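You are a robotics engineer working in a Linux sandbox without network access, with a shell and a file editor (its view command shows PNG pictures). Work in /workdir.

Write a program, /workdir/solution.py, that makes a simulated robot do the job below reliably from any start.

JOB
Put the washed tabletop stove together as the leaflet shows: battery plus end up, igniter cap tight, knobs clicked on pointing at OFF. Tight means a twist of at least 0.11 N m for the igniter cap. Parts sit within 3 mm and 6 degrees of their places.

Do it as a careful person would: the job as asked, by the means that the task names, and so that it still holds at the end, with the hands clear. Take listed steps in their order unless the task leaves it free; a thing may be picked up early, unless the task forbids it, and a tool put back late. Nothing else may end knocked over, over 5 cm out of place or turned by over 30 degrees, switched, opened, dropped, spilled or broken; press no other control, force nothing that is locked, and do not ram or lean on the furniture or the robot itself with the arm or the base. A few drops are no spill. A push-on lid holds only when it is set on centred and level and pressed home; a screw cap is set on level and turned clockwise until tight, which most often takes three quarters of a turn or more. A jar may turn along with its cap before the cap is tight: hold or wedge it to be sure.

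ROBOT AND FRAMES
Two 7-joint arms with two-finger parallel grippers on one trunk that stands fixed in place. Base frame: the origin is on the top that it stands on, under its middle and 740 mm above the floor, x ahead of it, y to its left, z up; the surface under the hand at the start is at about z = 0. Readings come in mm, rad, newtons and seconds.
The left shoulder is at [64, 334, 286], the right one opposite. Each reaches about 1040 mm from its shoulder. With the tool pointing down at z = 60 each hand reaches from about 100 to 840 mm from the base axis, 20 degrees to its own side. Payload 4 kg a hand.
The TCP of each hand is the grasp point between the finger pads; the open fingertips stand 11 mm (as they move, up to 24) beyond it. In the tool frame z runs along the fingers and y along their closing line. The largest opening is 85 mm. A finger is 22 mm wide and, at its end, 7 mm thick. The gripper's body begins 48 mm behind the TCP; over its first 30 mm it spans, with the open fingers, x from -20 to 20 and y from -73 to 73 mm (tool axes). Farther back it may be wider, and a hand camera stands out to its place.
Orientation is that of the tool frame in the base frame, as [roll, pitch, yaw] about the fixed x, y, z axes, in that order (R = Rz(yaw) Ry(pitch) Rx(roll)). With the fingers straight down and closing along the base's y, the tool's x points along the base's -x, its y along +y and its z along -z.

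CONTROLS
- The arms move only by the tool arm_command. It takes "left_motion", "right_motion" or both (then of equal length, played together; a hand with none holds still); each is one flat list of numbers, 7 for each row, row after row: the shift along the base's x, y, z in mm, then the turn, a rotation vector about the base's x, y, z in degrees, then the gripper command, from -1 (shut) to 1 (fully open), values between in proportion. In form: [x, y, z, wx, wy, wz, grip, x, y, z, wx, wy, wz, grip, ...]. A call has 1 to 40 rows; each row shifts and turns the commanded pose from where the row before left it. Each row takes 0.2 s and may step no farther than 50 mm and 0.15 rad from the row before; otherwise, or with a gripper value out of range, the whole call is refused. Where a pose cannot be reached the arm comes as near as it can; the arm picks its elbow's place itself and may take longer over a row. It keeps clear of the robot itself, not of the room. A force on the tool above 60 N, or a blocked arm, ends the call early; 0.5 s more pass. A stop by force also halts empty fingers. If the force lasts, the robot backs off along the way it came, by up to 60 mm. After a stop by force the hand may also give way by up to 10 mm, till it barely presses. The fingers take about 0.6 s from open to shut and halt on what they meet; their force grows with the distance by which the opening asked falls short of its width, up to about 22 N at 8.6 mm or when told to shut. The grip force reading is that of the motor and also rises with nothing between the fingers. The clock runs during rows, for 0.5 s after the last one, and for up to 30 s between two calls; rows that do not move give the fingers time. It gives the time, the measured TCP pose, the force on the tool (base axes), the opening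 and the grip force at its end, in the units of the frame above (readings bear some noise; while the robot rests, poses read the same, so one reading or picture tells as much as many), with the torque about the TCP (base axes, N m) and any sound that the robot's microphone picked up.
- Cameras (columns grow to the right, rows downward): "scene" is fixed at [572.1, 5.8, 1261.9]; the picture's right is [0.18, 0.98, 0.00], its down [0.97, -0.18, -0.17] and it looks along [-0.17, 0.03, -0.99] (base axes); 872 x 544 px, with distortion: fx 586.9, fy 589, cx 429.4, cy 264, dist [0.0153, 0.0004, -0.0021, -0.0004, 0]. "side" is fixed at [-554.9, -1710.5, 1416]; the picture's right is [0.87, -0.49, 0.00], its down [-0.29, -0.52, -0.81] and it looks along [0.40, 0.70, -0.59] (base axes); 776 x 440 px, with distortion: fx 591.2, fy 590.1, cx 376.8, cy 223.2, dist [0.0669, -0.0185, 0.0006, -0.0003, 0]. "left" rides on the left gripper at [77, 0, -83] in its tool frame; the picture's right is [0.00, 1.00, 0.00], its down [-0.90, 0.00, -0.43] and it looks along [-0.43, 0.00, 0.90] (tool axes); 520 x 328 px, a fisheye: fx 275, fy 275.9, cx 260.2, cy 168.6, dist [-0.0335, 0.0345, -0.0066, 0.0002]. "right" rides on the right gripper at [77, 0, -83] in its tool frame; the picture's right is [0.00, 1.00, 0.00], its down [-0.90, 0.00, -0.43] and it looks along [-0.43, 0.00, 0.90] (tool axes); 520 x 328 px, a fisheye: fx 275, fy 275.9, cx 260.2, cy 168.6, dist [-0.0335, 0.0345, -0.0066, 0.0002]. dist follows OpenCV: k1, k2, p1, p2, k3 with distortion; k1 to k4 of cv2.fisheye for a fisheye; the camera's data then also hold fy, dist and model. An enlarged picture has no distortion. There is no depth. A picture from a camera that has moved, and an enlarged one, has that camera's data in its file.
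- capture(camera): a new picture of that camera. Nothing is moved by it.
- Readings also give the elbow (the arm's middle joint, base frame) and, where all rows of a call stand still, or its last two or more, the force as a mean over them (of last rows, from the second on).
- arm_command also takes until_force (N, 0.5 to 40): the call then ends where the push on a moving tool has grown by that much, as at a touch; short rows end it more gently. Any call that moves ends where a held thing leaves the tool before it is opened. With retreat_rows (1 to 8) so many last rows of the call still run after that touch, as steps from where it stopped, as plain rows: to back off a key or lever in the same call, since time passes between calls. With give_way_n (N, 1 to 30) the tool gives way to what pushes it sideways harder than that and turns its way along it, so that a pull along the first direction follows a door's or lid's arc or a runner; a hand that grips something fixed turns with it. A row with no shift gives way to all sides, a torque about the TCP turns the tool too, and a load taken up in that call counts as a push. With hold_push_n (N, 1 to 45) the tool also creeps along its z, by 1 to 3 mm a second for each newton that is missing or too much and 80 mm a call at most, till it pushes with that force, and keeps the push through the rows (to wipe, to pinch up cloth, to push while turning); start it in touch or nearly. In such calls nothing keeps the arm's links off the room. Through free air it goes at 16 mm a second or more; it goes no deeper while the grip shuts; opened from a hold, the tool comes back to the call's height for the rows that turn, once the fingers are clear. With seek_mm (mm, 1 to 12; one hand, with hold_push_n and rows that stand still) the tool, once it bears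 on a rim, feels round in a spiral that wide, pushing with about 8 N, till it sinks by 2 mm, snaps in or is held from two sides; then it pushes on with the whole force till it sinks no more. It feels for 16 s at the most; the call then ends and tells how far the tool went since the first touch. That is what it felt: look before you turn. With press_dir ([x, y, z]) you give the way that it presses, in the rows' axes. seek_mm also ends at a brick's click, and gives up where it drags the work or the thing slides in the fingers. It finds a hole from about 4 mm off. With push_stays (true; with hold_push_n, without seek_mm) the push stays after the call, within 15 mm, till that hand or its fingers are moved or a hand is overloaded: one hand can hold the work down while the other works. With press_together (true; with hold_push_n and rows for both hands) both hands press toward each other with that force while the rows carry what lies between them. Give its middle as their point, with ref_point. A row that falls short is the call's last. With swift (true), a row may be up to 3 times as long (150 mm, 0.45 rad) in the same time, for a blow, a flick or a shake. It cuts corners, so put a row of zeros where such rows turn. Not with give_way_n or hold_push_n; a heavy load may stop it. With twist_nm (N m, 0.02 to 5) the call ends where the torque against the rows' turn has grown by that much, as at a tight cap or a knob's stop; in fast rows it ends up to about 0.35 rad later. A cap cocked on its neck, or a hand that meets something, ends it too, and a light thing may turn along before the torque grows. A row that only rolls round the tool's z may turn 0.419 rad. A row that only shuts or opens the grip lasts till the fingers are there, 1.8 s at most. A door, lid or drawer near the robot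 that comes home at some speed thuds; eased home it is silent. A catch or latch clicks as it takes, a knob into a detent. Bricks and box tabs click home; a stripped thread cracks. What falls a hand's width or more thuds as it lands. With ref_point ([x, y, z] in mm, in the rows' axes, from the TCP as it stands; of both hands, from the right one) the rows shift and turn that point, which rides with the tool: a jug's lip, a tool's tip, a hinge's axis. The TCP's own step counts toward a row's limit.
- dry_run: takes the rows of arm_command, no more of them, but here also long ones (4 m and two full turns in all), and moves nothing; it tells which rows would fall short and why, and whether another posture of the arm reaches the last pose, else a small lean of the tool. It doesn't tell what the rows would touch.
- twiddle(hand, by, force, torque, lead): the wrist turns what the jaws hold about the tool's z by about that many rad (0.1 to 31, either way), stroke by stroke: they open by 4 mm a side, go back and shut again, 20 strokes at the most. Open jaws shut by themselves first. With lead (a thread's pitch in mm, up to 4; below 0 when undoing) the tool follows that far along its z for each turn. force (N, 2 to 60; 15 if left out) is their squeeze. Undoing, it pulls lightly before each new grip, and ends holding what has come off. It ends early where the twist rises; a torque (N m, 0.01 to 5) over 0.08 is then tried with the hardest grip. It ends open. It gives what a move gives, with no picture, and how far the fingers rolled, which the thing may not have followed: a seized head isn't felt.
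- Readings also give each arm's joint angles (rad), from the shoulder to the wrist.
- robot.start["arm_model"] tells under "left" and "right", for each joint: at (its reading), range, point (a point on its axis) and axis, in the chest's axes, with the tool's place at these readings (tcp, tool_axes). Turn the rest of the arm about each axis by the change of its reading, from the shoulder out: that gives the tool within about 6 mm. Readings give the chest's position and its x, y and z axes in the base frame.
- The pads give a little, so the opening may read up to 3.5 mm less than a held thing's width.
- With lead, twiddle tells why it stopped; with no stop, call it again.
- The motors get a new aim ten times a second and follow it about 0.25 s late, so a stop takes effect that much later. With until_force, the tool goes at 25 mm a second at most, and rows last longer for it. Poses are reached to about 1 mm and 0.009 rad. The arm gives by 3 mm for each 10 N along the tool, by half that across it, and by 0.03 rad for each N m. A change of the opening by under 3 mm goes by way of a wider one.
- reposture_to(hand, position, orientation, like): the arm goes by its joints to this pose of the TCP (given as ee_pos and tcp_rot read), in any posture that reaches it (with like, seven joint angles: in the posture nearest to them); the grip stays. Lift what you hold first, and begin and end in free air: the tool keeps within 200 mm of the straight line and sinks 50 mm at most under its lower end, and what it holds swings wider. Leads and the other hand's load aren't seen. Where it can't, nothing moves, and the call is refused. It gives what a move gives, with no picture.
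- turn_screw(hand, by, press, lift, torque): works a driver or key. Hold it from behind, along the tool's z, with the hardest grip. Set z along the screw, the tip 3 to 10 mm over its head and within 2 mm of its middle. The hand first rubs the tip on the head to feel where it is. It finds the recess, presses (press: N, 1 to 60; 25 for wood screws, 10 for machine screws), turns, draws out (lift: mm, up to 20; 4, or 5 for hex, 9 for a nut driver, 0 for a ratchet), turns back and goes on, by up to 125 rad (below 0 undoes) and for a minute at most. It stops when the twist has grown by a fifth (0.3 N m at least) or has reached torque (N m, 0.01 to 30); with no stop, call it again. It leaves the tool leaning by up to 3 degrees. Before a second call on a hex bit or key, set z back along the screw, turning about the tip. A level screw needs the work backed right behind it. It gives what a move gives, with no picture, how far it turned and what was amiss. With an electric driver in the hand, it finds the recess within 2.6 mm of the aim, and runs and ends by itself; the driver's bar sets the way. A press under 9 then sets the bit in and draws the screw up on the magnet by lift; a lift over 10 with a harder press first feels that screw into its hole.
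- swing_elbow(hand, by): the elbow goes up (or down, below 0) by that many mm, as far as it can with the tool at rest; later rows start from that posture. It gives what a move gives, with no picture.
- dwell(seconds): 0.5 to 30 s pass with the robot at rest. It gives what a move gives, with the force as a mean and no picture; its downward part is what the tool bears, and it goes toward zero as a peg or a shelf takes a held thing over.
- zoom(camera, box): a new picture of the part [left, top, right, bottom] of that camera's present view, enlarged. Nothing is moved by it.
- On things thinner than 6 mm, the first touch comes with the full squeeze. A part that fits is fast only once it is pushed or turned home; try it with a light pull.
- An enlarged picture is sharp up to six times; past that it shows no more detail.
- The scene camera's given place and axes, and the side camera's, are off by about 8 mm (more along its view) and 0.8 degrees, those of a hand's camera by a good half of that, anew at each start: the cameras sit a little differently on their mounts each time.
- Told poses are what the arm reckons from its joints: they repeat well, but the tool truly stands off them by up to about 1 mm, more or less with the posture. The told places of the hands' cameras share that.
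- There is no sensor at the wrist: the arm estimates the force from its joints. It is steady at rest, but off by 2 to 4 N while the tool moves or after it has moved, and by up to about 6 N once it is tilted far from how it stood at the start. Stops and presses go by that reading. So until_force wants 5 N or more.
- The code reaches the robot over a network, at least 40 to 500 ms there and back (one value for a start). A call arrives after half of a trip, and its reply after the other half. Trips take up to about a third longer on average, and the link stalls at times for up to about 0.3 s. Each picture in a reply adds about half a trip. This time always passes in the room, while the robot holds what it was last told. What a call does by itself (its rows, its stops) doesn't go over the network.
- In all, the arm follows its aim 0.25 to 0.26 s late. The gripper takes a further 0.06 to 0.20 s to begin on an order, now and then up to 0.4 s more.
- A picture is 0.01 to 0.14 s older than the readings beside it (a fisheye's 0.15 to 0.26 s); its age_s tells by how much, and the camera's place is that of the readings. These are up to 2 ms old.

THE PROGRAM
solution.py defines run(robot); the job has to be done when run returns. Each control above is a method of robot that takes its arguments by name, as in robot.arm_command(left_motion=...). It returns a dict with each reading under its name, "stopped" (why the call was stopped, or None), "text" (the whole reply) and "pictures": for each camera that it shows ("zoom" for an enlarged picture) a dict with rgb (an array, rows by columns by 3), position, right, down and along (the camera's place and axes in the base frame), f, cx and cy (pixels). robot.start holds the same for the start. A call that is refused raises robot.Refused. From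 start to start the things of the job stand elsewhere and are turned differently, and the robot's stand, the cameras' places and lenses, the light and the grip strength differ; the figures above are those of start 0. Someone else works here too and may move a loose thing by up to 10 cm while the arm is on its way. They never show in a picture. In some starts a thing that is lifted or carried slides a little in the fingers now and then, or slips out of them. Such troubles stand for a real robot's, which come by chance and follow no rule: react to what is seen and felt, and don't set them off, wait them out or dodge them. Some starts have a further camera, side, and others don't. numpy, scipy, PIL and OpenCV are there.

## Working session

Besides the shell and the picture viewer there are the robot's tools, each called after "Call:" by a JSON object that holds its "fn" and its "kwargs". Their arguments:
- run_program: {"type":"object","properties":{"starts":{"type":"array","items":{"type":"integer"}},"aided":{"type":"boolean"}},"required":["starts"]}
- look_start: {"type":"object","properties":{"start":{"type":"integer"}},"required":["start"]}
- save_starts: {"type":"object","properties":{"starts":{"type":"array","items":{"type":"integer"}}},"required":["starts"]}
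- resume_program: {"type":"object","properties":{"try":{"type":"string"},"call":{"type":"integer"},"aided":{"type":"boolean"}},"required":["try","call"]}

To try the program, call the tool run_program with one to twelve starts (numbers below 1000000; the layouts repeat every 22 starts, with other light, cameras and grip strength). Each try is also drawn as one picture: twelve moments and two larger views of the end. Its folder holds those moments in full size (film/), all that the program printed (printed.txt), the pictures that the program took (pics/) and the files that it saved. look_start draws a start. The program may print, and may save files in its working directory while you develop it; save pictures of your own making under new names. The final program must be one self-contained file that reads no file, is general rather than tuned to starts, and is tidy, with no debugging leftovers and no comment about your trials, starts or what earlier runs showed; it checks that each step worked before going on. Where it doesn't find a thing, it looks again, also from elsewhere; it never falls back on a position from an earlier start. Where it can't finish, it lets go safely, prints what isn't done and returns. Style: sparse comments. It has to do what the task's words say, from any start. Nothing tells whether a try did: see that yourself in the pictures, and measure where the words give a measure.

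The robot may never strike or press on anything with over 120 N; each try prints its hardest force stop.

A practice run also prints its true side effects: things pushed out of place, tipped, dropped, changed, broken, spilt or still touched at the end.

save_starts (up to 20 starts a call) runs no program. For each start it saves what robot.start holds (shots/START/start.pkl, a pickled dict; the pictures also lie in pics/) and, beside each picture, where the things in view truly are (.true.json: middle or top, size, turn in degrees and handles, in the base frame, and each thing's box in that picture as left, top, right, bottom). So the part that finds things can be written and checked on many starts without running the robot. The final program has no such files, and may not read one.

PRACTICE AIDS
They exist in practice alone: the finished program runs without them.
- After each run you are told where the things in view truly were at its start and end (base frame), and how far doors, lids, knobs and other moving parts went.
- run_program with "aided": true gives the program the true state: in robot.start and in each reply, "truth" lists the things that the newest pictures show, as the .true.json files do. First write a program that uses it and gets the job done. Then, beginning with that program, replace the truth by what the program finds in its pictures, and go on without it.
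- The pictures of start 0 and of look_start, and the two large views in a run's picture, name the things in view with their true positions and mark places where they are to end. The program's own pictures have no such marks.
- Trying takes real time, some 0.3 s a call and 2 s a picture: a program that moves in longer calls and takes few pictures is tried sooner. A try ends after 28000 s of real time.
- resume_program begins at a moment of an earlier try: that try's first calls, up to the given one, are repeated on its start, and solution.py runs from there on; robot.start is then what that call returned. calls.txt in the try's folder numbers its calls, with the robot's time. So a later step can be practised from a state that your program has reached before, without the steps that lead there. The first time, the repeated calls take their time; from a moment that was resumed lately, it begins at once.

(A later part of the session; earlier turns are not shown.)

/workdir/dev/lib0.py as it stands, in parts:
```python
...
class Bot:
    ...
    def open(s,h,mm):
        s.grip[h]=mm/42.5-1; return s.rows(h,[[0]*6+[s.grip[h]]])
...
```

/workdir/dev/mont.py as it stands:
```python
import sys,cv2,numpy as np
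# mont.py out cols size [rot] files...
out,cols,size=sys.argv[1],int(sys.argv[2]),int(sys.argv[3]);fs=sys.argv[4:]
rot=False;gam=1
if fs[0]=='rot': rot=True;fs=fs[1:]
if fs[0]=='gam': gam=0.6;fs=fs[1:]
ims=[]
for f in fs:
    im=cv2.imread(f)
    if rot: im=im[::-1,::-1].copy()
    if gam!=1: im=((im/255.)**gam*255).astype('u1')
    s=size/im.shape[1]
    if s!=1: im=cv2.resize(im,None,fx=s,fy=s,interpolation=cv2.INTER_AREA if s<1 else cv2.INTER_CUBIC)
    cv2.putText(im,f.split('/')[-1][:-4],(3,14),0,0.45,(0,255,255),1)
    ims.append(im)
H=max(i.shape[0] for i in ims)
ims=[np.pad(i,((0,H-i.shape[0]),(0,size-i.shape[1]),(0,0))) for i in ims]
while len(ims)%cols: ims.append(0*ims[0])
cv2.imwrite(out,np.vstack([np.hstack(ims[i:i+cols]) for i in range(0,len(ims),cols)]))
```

View /workdir/pics/m.png

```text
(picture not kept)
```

View /workdir/pics/m2.png

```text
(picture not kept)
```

View /workdir/pics/m3.png

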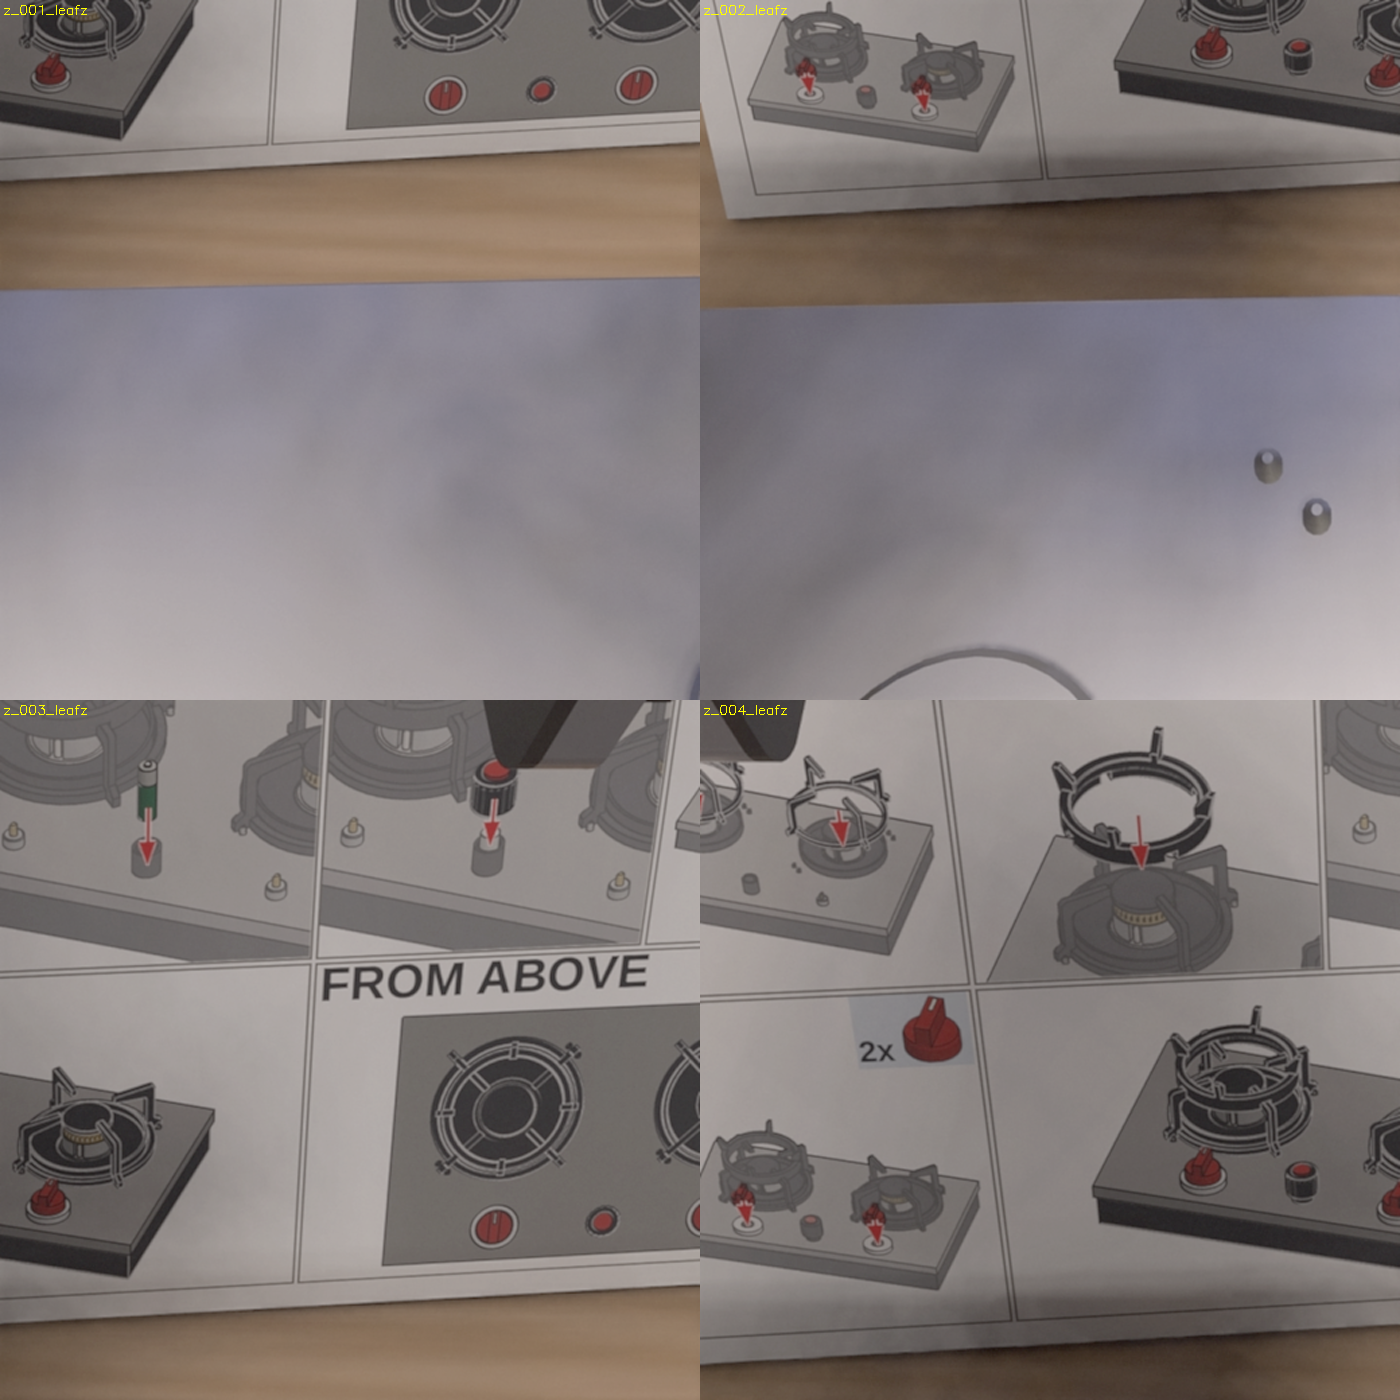

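```bash
cd /workdir; ls . dev runs; cat > dev/tr.py <<'E'
import json,glob,numpy as np
def things(s):
    T={}
    for f in glob.glob(f'/workdir/shots/{s}/pics/*.true.json'):
        for t in json.load(open(f))['things']: T[(t['name'],tuple(t['centre']))]=t
    return list(T.values())
if __name__=='__main__':
    from collections import defaultdict
    D=defaultdict(list)
    for s in range(22):
        for t in things(s): D[t['name']].append((s,t))
    for n,L in D.items():
        print(n,len(L),set((tuple(t['size']),t['tilt'],tuple(t['foot_top_z'])) for s,t in L), set(k for s,t in L for k in t))
        print('   ',' '.join(f"{s}:({t['centre'][0]:.0f},{t['centre'][1]:.0f},{t['yaw']:.0f})" for s,t in L))
E
python3 dev/tr.py
```

```text
.:
dev
pics
runs
shots
solution.py
start0

dev:
e1.py
lib0.py
mont.py
ov.py

runs:
002_start1
004_start0
005_start0
tabletop stove 22 {((420.0, 250.0, 92.0), 0, (0.0, 92.0))} {'foot_top_z', 'size', 'box', 'name', 'tilt', 'centre', 'yaw'}
    0:(329,124,-89) 1:(359,222,-86) 2:(281,24,-85) 3:(322,201,-90) 4:(280,-87,1) 5:(338,30,-91) 6:(364,230,-89) 7:(274,158,-85) 8:(349,220,-90) 9:(294,122,-92) 10:(327,215,-90) 11:(354,10,-93) 12:(310,224,-86) 13:(355,211,-90) 14:(329,195,-89) 15:(336,215,-89) 16:(343,207,-88) 17:(327,215,-90) 18:(316,-186,-94) 19:(362,124,-88) 20:(345,224,-92) 21:(349,107,-84)
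drip pan 44 {((124.0, 124.0, 16.0), 0, (0.0, 16.0))} {'foot_top_z', 'size', 'box', 'name', 'tilt', 'centre', 'yaw'}
    0:(242,618,3) 0:(443,646,-113) 1:(239,715,88) 1:(413,726,-126) 2:(160,509,90) 2:(354,525,-4) 3:(243,736,46) 3:(515,717,90) 4:(289,333,165) 4:(474,356,4) 5:(242,573,-58) 5:(450,532,-17) 6:(226,721,-140) 6:(457,717,150) 7:(182,659,-85) 7:(402,660,41) 8:(145,725,-125) 8:(443,723,-57) 9:(166,618,-10) 9:(404,620,-156) 10:(214,710,124) 10:(479,732,-172) 11:(199,520,23) 11:(444,534,-144) 12:(238,750,-55) 12:(513,709,-94) 13:(178,743,-18) 13:(504,737,169) 14:(119,694,47) 14:(451,716,177) 15:(184,714,-40) 15:(598,717,-98) 16:(270,722,6) 16:(477,735,97) 17:(203,736,-11) 17:(380,733,173) 18:(247,320,-38) 18:(452,311,151) 19:(64,527,-120) 19:(348,623,83) 20:(265,738,-89) 20:(458,744,113) 21:(143,618,-140) 21:(445,654,-17)
burner head 44 {((50.0, 50.0, 25.0), 0, (0.0, 25.0))} {'foot_top_z', 'size', 'box', 'name', 'tilt', 'centre', 'yaw'}
    0:(122,-79,-179) 0:(192,-236,89) 1:(119,126,-26) 1:(124,29,113) 2:(304,-373,112) 2:(501,-229,-85) 3:(175,-81,55) 3:(307,-150,-28) 4:(169,-585,-44) 4:(455,-343,29) 5:(127,-116,-5) 5:(138,-247,27) 6:(158,50,-74) 6:(91,-64,67) 7:(6,-94,61) 7:(75,-189,-51) 8:(30,-99,107) 8:(173,-117,40) 9:(90,-105,-17) 9:(210,-170,78) 10:(154,256,5) 10:(149,156,-100) 11:(131,-454,-125) 11:(161,-208,-27) 12:(223,-189,-17) 12:(150,-297,-77) 13:(13,-150,47) 13:(451,-361,-163) 14:(122,176,-164) 14:(113,84,60) 15:(277,-87,177) 15:(193,-67,26) 16:(81,133,104) 16:(203,-174,-107) 17:(120,-9,-124) 17:(93,-99,121) 18:(136,-457,-139) 18:(255,-576,-134) 19:(14,-152,177) 19:(107,-37,9) 20:(5,123,-152) 20:(176,-79,-94) 21:(152,-380,94) 21:(53,-124,-68)
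flame ring 44 {((50.0, 50.0, 13.0), 0, (0.0, 13.0))} {'foot_top_z', 'size', 'box', 'name', 'tilt', 'centre', 'yaw'}
    0:(454,-165,64) 0:(367,-248,-84) 1:(78,-83,160) 1:(15,-194,-77) 2:(556,-316,130) 2:(176,-246,-58) 3:(11,-178,-145) 3:(600,-254,88) 4:(276,-481,25) 4:(183,-391,-121) 5:(227,-248,-24) 5:(62,-450,-86) 6:(470,-118,107) 6:(493,-320,-101) 7:(249,-123,-95) 7:(45,97,8) 8:(254,-303,87) 8:(479,-298,15) 9:(330,-156,-107) 9:(219,-266,-93) 10:(217,-58,-99) 10:(290,-140,-69) 11:(77,68,18) 11:(403,-282,-179) 12:(118,-101,-63) 12:(40,-231,78) 13:(174,-64,-18) 13:(88,175,-38) 14:(286,-289,-104) 14:(271,-105,-110) 15:(288,-186,-101) 15:(522,-317,-31) 16:(125,-76,-86) 16:(184,-372,-139) 17:(265,-43,-73) 17:(228,-229,-30) 18:(100,-548,143) 18:(302,-491,22) 19:(296,-148,-84) 19:(237,-245,-156) 20:(10,-129,-101) 20:(320,-85,154) 21:(119,156,-167) 21:(181,-263,180)
burner cap 44 {((52.0, 52.0, 12.0), 0, (0.0, 12.0))} {'foot_top_z', 'size', 'box', 'name', 'tilt', 'centre', 'yaw'}
    0:(330,-150,-83) 0:(470,-256,-82) 1:(319,-98,111) 1:(430,-124,37) 2:(267,-262,-89) 2:(406,-274,-109) 3:(391,-60,-90) 3:(436,-156,-54) 4:(265,-325,-89) 4:(368,-463,60) 5:(404,-252,-94) 5:(391,-347,-90) 6:(404,-32,-65) 6:(255,-40,149) 7:(340,-128,-88) 7:(339,-201,-83) 8:(390,-40,-175) 8:(312,-155,-71) 9:(431,-149,140) 9:(443,-242,-92) 10:(315,-60,8) 10:(380,-155,95) 11:(310,-275,19) 11:(378,-360,-18) 12:(345,-49,-104) 12:(422,-149,-116) 13:(332,-69,-88) 13:(433,-63,-66) 14:(401,-60,-91) 14:(383,-147,-119) 15:(420,-45,-83) 15:(462,-150,-91) 16:(295,-89,-66) 16:(381,-149,-117) 17:(301,-133,-176) 17:(423,-161,-139) 18:(385,-472,-87) 18:(393,-541,-89) 19:(392,-151,-34) 19:(401,-246,2) 20:(454,-62,151) 20:(428,-159,-114) 21:(450,-180,-81) 21:(364,-168,163)
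pan support 44 {((142.0, 142.0, 60.0), 0, (0.0, 60.0))} {'foot_top_z', 'size', 'box', 'name', 'tilt', 'centre', 'yaw'}
    0:(194,444,-81) 0:(429,459,84) 1:(74,583,1) 1:(405,543,8) 2:(218,337,-84) 2:(438,347,-101) 3:(226,530,-127) 3:(505,535,171) 4:(269,169,91) 4:(587,170,-85) 5:(251,379,-179) 5:(438,337,-86) 6:(162,542,-89) 6:(432,535,-87) 7:(183,488,-106) 7:(453,480,-89) 8:(129,486,-176) 8:(369,529,-101) 9:(185,447,-92) 9:(427,431,-173) 10:(111,501,90) 10:(437,546,105) 11:(213,332,-76) 11:(472,343,-77) 12:(224,564,-95) 12:(422,547,-94) 13:(223,566,-98) 13:(475,559,164) 14:(197,507,-179) 14:(412,534,-80) 15:(262,531,-98) 15:(517,554,-2) 16:(230,533,-173) 16:(507,542,-71) 17:(214,534,106) 17:(443,552,-71) 18:(239,126,-92) 18:(538,137,-92) 19:(267,445,-170) 19:(451,458,84) 20:(189,552,-72) 20:(515,550,-66) 21:(229,437,178) 21:(492,460,57)
knob bezel 44 {((46.0, 46.0, 9.0), 0, (0.0, 9.0))} {'foot_top_z', 'size', 'box', 'name', 'tilt', 'centre', 'yaw'}
    0:(117,-451,-170) 0:(441,-443,-64) 1:(143,-182,115) 1:(214,-212,89) 2:(101,-457,111) 2:(202,-519,21) 3:(123,148,-42) 3:(154,-242,154) 4:(200,-489,-94) 4:(10,-641,-73) 5:(437,-521,6) 5:(173,-535,-60) 6:(124,-236,-11) 6:(229,-202,-16) 7:(161,-157,175) 7:(325,-344,-3) 8:(173,23,27) 8:(132,-212,82) 9:(273,-424,-73) 9:(38,-206,-55) 10:(179,-305,-100) 10:(504,-282,15) 11:(391,-520,28) 11:(207,-370,130) 12:(243,-114,-84) 12:(541,-286,139) 13:(259,-67,107) 13:(580,-207,-90) 14:(489,-265,-178) 14:(36,-111,-89) 15:(453,-240,-96) 15:(279,-347,-99) 16:(525,-244,-171) 16:(97,-157,-35) 17:(388,-59,-40) 17:(205,-308,95) 18:(513,-709,87) 18:(125,-667,72) 19:(144,-425,-141) 19:(325,-248,-85) 20:(205,-191,-132) 20:(46,-240,-175) 21:(212,-464,-94) 21:(478,-292,-164)
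wok ring 22 {((132.0, 132.0, 40.0), 0, (0.0, 40.0))} {'foot_top_z', 'size', 'box', 'name', 'tilt', 'centre', 'yaw'}
    0:(621,-205,10) 1:(580,-148,99) 2:(583,-461,147) 3:(581,-100,95) 4:(575,-530,173) 5:(516,-325,-3) 6:(600,-148,177) 7:(477,-273,-63) 8:(620,-132,7) 9:(577,-246,-174) 10:(565,-111,174) 11:(589,-359,-127) 12:(579,-115,3) 13:(554,-83,91) 14:(572,-120,144) 15:(575,-110,95) 16:(563,-112,-63) 17:(598,-104,-148) 18:(565,-527,-89) 19:(588,-286,-86) 20:(586,-193,82) 21:(621,-288,78)
battery 22 {((14.0, 14.0, 50.0), 0, (0.0, 50.0)), ((14.0, 14.0, 50.0), 90, (-2.0, 16.0)), ((14.0, 14.0, 50.0), 0, (4.0, 54.0)), ((14.0, 14.0, 50.0), 90, (-1.0, 15.0))} {'foot_top_z', 'size', 'box', 'name', 'tilt', 'centre', 'yaw'}
    0:(438,-340,-166) 1:(475,-281,-103) 2:(403,-474,-97) 3:(437,-307,-47) 4:(312,-687,-53) 5:(290,-408,-8) 6:(549,-254,120) 7:(277,-314,-13) 8:(491,-64,-128) 9:(399,-303,-130) 10:(261,-308,97) 11:(303,-369,-88) 12:(423,-245,-133) 13:(416,-179,130) 14:(387,-273,27) 15:(368,-116,73) 16:(447,-287,130) 17:(522,-295,74) 18:(449,-561,-37) 19:(358,-406,179) 20:(364,-314,27) 21:(355,-271,132)
stove knob 22 {((36.0, 36.0, 28.0), 0, (0.0, 28.0))} {'foot_top_z', 'size', 'box', 'name', 'tilt', 'centre', 'yaw'}
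    0:(256,-351,25) 1:(292,-242,-111) 2:(387,-364,73) 3:(307,-236,-60) 4:(279,-591,-25) 5:(209,-453,167) 6:(286,-273,-57) 7:(154,-242,-73) 8:(390,-121,14) 9:(294,-259,-51) 10:(235,-230,-5) 11:(299,-424,-112) 12:(322,-187,-91) 13:(296,-159,-152) 14:(145,-216,173) 15:(156,-241,120) 16:(296,-254,17) 17:(221,-120,21) 18:(363,-696,-17) 19:(166,-349,49) 20:(338,-163,-123) 21:(314,-325,75)
```

```bash
cd /workdir; grep -m2 "stopped in row" runs/005_start0/printed.txt | cut -c150-900; python3 dev/mont.py pics/m.png 2 900 shots/0/pics/000_side.png shots/4/pics/000_side.png shots/18/pics/000_side.png shots/12/pics/000_side.png shots/15/pics/000_side.png shots/7/pics/000_side.png; python3 - <<'E'
import sys; sys.path.insert(0,'dev')
from tr import *
for s in range(22):
    T=things(s)
    b=[t for t in T if t['name']=='battery'][0]
    st=T[0] if T[0]['name']=='tabletop stove' else [t for t in T if t['name']=='tabletop stove'][0]
    a=np.radians(st['yaw']);A=np.array([[np.cos(a),-np.sin(a)],[np.sin(a),np.cos(a)]])
    out=[]
    for q in ([-110,35],[110,35],[-105,-88],[0,-88],[105,-88]):
        P=np.array(st['centre'][:2])+A@q
        out.append('%3.0f/%3.0f'%(np.hypot(*(P-[60,330])),np.hypot(*(P-[60,-330]))))
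    hard=[(t['name'][-4:],int(np.hypot(t['centre'][0]-60,t['centre'][1]-330)),int(np.hypot(t['centre'][0]-60,t['centre'][1]+330))) for t in T if t['name']!='tabletop stove']
    hard=[h for h in hard if min(h[1:])<250]
    print(s,b['tilt'],b['foot_top_z'][0],' '.join(out),' '.join('%s:%d/%d'%h for h in hard))
E
```

```text
88, 2.327] stopped in row 2 (left hand): the arm was blocked (upper arm on something outside); the commanded pose is now the measured one {'the left upper arm leant on something, up to 96 N': '', 'hardest press of base, trunk or arm so far': '92 N', 'stops so far': 1}
58, 2.381] stopped in row 2 (left hand): the arm was blocked (upper arm on something outside); the commanded pose is now the measured one {'the left upper arm leant on something, up to 118 N': '', 'hardest press of base, trunk or arm so far': '117 N', 'stops so far': 2}
0 0 0.0 317/640 439/461 206/586 275/487 362/393 port:175/785 ezel:783/133 head:581/162 knob:708/197
1 0 0.0 326/740 404/561 204/682 240/585 309/492 head:212/459 ring:413/247 ezel:518/169 ring:525/143 ezel:563/194 knob:617/248
2 0 4.0 313/528 491/363 243/468 341/371 442/281  pan:205/844 head:744/247  cap:627/217 port:158/685 ezel:788/133 ring:587/143 ezel:860/236
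3 0 0.0 298/706 381/515 176/659 217/559 292/460 ring:510/159 ezel:192/482 ezel:579/128
4 90 -1.0 399/297 503/432 520/192 551/270 600/362  pan:229/701  cap:686/205 ezel:830/211 ring:731/137
5 0 0.0 368/565 515/399 272/504 354/408 445/318 head:451/224 ring:601/186 port:197/734 head:582/113 ring:780/120 ezel:872/234 tery:773/242 knob:797/193
6 0 0.0 337/751 400/565 214/697 239/599 300/503 port:235/877 ezel:569/113 ezel:558/212 knob:643/233
7 0 0.0 247/647 380/461 139/597 220/497 315/399 head:427/242 port:200/827 ezel:497/200 head:519/141 ring:233/427 tery:679/217 knob:579/128
8 0 0.0 324/735 392/546 201/685 229/586 294/488 head:430/232 ring:662/195 port:170/818 head:461/241 ezel:546/138
9 0 0.0 290/624 415/432 180/580 252/478 341/378 head:436/226 port:171/786 ezel:783/232 head:522/219 ring:616/171 ezel:536/125 knob:633/244
10 0 0.0 302/721 377/530 179/674 213/574 284/475 head:119/593 port:178/832 ezel:646/121 head:195/494 tery:668/202 knob:586/201
11 0 0.0 396/559 539/396 299/497 377/402 466/313  pan:235/861 head:787/142 port:153/679 head:547/158 ezel:715/152 tery:740/246
12 0 0.0 277/722 362/534 155/671 197/571 275/474 head:543/215 ring:434/236 head:633/95 ring:561/101
13 0 0.0 330/730 402/543 207/678 239/579 305/483 head:482/186 ring:157/505
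14 90 -2.0 303/704 392/516 182/653 227/554 303/457 head:166/509 ring:658/229 port:223/848 ezel:441/220 knob:552/142
15 0 0.0 309/725 385/536 187/675 221/575 292/478 ezel:711/219 knob:579/130
16 0 0.0 314/720 397/536 193/667 232/568 305/473 head:198/463 head:523/211 ring:712/130 ezel:488/176 knob:629/247
17 0 0.0 302/721 377/530 179/674 213/574 284/475 head:430/233 ring:583/196 ezel:654/146
18 0 0.0 506/390 689/285 442/309 537/225 635/167  pan:187/676 head:790/148 ring:878/221
19 0 0.0 346/656 464/485 235/594 299/499 382/409  pan:197/857 head:484/183 port:236/802 ezel:759/126 ring:601/196 knob:687/107
20 0 0.0 324/738 384/544 201/692 222/591 284/492 head:214/456 ring:461/207 ezel:540/200 ezel:570/91
21 0 0.0 331/633 470/471 229/565 307/473 398/387 head:715/104 ring:183/489 port:200/785 ezel:808/202 head:454/206 ring:605/138
```

View /workdir/pics/m.png

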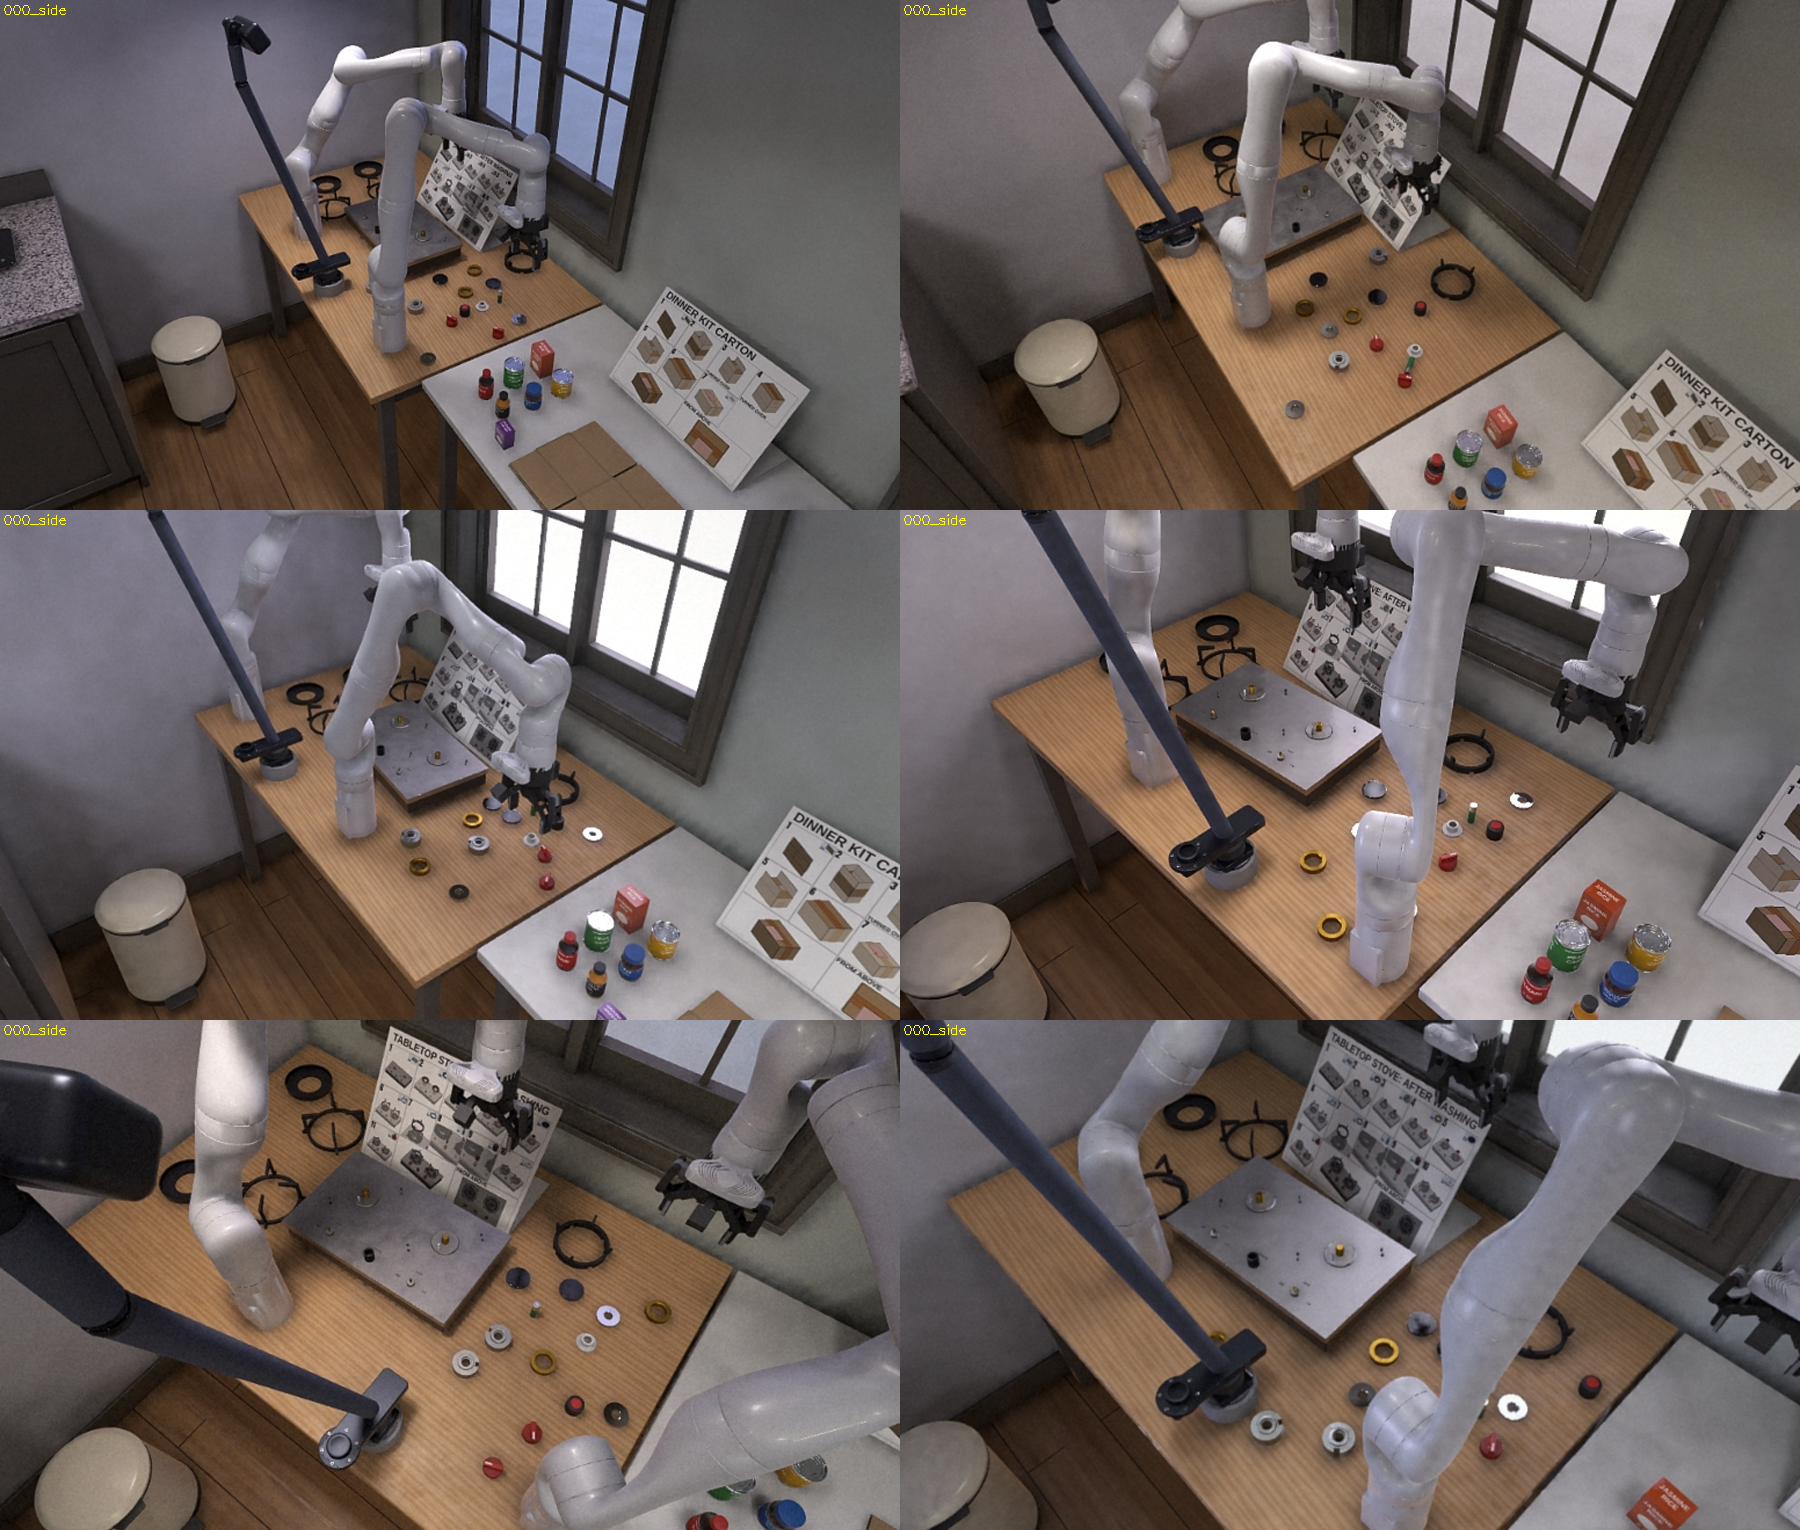

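```bash
cd /workdir; cat > dev/kin0.py <<'E'
import pickle,numpy as np
from scipy.spatial.transform import Rotation as Rot
np.set_printoptions(precision=3,suppress=True,linewidth=160)
def fk(m,q):
    R=np.eye(3);t=np.zeros(3);pts=[];ax=[]
    for a,p,d in zip(np.array(m['axis']),np.array(m['point']),np.array(q)-m['at']):
        pts.append(R@p+t);ax.append(R@a)
        Q=Rot.from_rotvec(a/np.linalg.norm(a)*d).as_matrix()
        t=t+R@(p-Q@p);R=R@Q
    return np.array(pts),np.array(ax),R@m['tcp']+t,R@np.array(m['tool_axes']).T
if __name__=='__main__':
  for s in (0,5):
    d=pickle.load(open(f'shots/{s}/start.pkl','rb'))
    for h in ('left','right'):
        p,a,t,R=fk(d['arm_model'][h],np.zeros(7))
        print(s,h,d['chest position']);print(np.c_[p,a]);print(t,R.tolist() and R.round(3).tolist())
  for s in range(22):
    d=pickle.load(open(f'shots/{s}/start.pkl','rb'))
    print(s,d['left_joint angles'],d['right_joint angles'],d['chest position'],d['pictures']['left']['f'],d['pictures']['right']['f'],d['pictures']['left']['rgb'].shape, d['pictures']['left']['position']-d['left_ee_pos'])
  def ray(c,u,v):
    x=(u-c['cx'])/c['f'];y=(v-c['cy'])/c['fy'];r2=x*x+y*y;s=1+c['dist'][0]*r2
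    return c['along']+(x*c['right']+y*c['down'])/s
  c=pickle.load(open(f'shots/7/start.pkl','rb'))['pictures']['side']
  k=776/900
  for nm,u,v,ax,val in (('mb',1217,1362,1,0),('mt',935,1055,1,0),('bf',1262,1337,1,0),('br',1160,1392,1,0),('lbl',1283,1166,2,0),('lbr',1427,1258,2,0),('ltl',1310,1030,1,362),('ltr',1487,1105,1,-48)):
    r=ray(c,(u-900)*k,(v-1020)*k);print(nm,c['position']+r*(val-c['position'][ax])/r[ax])
E
python3 dev/kin0.py
```

```text
0 left [-0.2, 0.1, 285.6]
[[  60.     330.    -128.3      0.       0.      -1.   ]
 [  59.992  335.376    0.      -0.       1.       0.   ]
 [  59.968  341.728  210.394   -0.      -0.       1.   ]
 [  59.946  335.431  420.828    0.       1.       0.   ]
 [  59.964  329.036  629.265   -0.       0.       1.   ]
 [  59.925  328.831  735.17     0.       1.      -0.   ]
 [  59.937  328.629  902.67    -0.       0.       1.   ]]
[  59.969  328.604 1044.671] [[-1.0, 0.0, -0.0], [-0.0, -1.0, 0.0], [-0.0, 0.0, 1.0]]
0 right [-0.2, 0.1, 285.6]
[[  60.    -330.    -128.3      0.       0.       1.   ]
 [  60.    -335.376    0.      -0.       1.       0.   ]
 [  60.031 -341.787  210.461    0.      -0.      -1.   ]
 [  59.979 -335.384  420.784    0.       1.       0.   ]
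 [  60.01  -328.996  629.189    0.      -0.      -1.   ]
 [  59.907 -328.815  735.124    0.       1.       0.   ]
 [  59.894 -328.689  902.624    0.       0.      -1.   ]]
[  59.957 -328.692 1044.624] [[-1.0, -0.0, -0.0], [0.0, -1.0, -0.0], [-0.0, -0.0, 1.0]]
5 left [-0.0, -0.2, 285.8]
[[  60.     330.    -128.3      0.       0.      -1.   ]
 [  60.045  335.391    0.       0.       1.       0.   ]
 [  59.993  341.753  210.417    0.      -0.       1.   ]
 [  60.024  335.318  420.746    0.       1.      -0.   ]
 [  60.031  328.948  629.159    0.      -0.       1.   ]
 [  60.011  328.791  735.076    0.       1.       0.   ]
 [  59.954  328.623  902.576    0.      -0.       1.   ]]
[  59.926  328.584 1044.576] [[-1.0, -0.0, 0.0], [0.0, -1.0, -0.0], [0.0, -0.0, 1.0]]
5 right [-0.0, -0.2, 285.8]
[[  60.    -330.    -128.3      0.       0.       1.   ]
 [  59.997 -335.4      0.       0.       1.       0.   ]
 [  60.014 -341.714  210.385    0.      -0.      -1.   ]
 [  59.96  -335.396  420.827    0.       1.       0.   ]
 [  59.956 -329.034  629.315    0.       0.      -1.   ]
 [  60.028 -328.907  735.231    0.       1.       0.   ]
 [  60.07  -328.695  902.631   -0.       0.      -1.   ]]
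[  60.094 -328.689 1044.731] [[-1.0, -0.0, 0.0], [0.0, -1.0, -0.0], [0.0, -0.0, 1.0]]
0 [0.813, 0.532, 0.232, 0.911, -0.117, 1.709, 2.512] [-0.168, 0.155, 0.497, 1.639, -0.075, 1.367, -2.463] [-0.2, 0.1, 285.6] 275.0 275.0 (328, 520, 3) [-77.    0.8  84.1]
1 [0.052, 0.346, -0.56, 1.574, 0.19, 1.278, 2.499] [-0.384, 0.496, -0.962, 1.471, 0.41, 1.388, 2.546] [-0.2, -0.1, 285.7] 275.0 275.0 (328, 520, 3) [-75.8  -0.5  84.7]
2 [0.738, 0.539, 0.063, 0.894, -0.031, 1.709, 2.452] [-0.157, 0.368, 0.548, 1.496, -0.194, 1.332, -2.419] [-0.1, 0.0, 285.9] 275.0 275.0 (328, 520, 3) [-76.3   0.7  84.6]
3 [0.449, 0.419, -0.253, 1.107, 0.103, 1.628, 2.464] [-0.724, 0.637, -1.415, 1.609, 0.635, 1.447, 2.398] [-0.0, 0.0, 285.9] 275.0 275.0 (328, 520, 3) [-75.5  -1.   82.4]
4 [0.796, 0.623, 0.061, 0.747, -0.037, 1.775, 2.389] [0.297, 0.309, 0.942, 1.482, -0.25, 1.477, -2.496] [0.1, 0.0, 285.9] 275.0 275.0 (328, 520, 3) [-76.7   0.8  84.1]
5 [0.855, 0.654, 0.175, 0.691, -0.108, 1.801, 2.4] [0.0, 0.134, 0.586, 1.71, -0.077, 1.319, -2.541] [-0.0, -0.2, 285.8] 275.0 275.0 (328, 520, 3) [-76.9   0.9  84.3]
6 [-0.028, 0.307, -0.63, 1.504, 0.182, 1.389, 2.527] [-0.593, 0.515, -1.23, 1.435, 0.483, 1.527, 2.525] [0.1, 0.0, 286.0] 275.0 275.0 (328, 520, 3) [-77.   -0.4  84.1]
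7 [0.518, 0.714, -0.208, 0.827, 0.136, 1.609, 2.471] [-0.112, 0.408, 0.595, 1.478, -0.232, 1.325, -2.416] [-0.1, 0.0, 285.6] 275.0 275.0 (328, 520, 3) [-77.9  -0.6  85.1]
8 [-0.049, 0.367, -0.749, 1.456, 0.25, 1.415, 2.435] [-0.564, 0.599, -1.312, 1.449, 0.578, 1.527, 2.417] [-0.1, 0.1, 285.7] 275.0 275.0 (328, 520, 3) [-76.2  -0.5  84.5]
9 [0.593, 0.534, -0.213, 0.918, 0.108, 1.7, 2.377] [0.237, 0.382, 0.956, 1.347, -0.309, 1.566, -2.454] [0.2, -0.0, 285.8] 275.0 275.0 (328, 520, 3) [-75.7  -0.2  84.8]
10 [-0.037, 0.346, -0.67, 1.557, 0.22, 1.314, 2.48] [-0.073, 0.354, -0.693, 1.623, 0.234, 1.248, 2.475] [-0.1, -0.1, 285.7] 275.0 275.0 (328, 520, 3) [-76.6  -0.6  84.3]
11 [0.546, 0.712, -0.138, 0.838, 0.091, 1.597, 2.492] [-0.079, 0.293, 0.621, 1.524, -0.173, 1.379, -2.429] [-0.0, -0.1, 285.9] 275.0 275.0 (328, 520, 3) [-77.7   0.   84.2]
12 [0.435, 0.208, -0.305, 1.442, 0.063, 1.501, 2.403] [0.559, 0.375, 1.054, 1.623, -0.333, 1.339, -2.597] [0.1, 0.1, 285.8] 275.0 275.0 (328, 520, 3) [-77.7  -0.5  84.4]
13 [0.476, 0.438, -0.248, 1.073, 0.105, 1.639, 2.447] [1.984, -0.485, 1.253, 1.737, 0.459, 1.567, 2.37] [-0.1, -0.1, 285.7] 275.0 275.0 (328, 520, 3) [-76.4   0.9  84.6]
14 [-0.037, 0.267, -0.574, 1.555, 0.147, 1.363, 2.588] [-0.464, 0.532, -0.983, 1.424, 0.442, 1.415, 2.623] [0.1, -0.0, 285.8] 275.0 275.0 (328, 520, 3) [-76.1  -0.3  84.8]
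15 [0.332, 0.393, -0.353, 1.311, 0.133, 1.463, 2.468] [-0.684, 0.604, -1.461, 1.426, 0.6, 1.628, 2.429] [-0.1, 0.0, 285.7] 275.0 275.0 (328, 520, 3) [-75.9   0.3  84.6]
16 [0.265, 0.435, -0.454, 1.44, 0.192, 1.311, 2.41] [-0.747, 0.705, -1.497, 1.642, 0.709, 1.466, 2.327] [-0.1, 0.1, 285.9] 275.0 275.0 (328, 520, 3) [-77.3   0.1  84.3]
17 [0.236, 0.557, -0.794, 1.087, 0.387, 1.637, 2.215] [0.576, 0.257, 0.983, 1.682, -0.22, 1.319, -2.695] [0.1, -0.1, 285.8] 275.0 275.0 (328, 520, 3) [-77.5  -0.1  84.3]
18 [0.73, 0.51, -0.365, 0.993, 0.176, 1.665, 2.107] [-1.101, 0.421, 0.243, 1.431, -0.103, 1.302, -1.789] [-0.1, 0.0, 285.7] 275.0 275.0 (328, 520, 3) [-76.2   0.4  84.5]
19 [0.19, 0.623, -0.545, 1.155, 0.309, 1.442, 2.454] [2.051, -0.723, 1.349, 1.752, 0.703, 1.576, 2.375] [-0.0, -0.1, 285.8] 275.0 275.0 (328, 520, 3) [-77.2   0.8  84.8]
20 [0.164, 0.117, -0.487, 1.541, 0.054, 1.496, 2.489] [0.609, 0.525, 1.103, 1.543, -0.475, 1.367, -2.604] [0.1, 0.1, 285.8] 275.0 275.0 (328, 520, 3) [-77.9   0.2  84.8]
21 [0.599, 0.545, -0.223, 0.951, 0.115, 1.656, 2.36] [0.375, 0.225, 0.963, 1.583, -0.185, 1.429, -2.539] [-0.1, 0.1, 285.8] 275.0 275.0 (328, 520, 3) [-76.6  -0.8  84.2]
mb [ -2.939   0.    111.994]
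mt [-160.494    0.     723.586]
bf [85.483  0.    91.314]
br [-101.861    0.     139.199]
lbl [444.258 374.16    0.   ]
lbr [475.711 -25.901   0.   ]
ltl [526.768 362.    300.058]
ltr [540.763 -48.    343.875]
```

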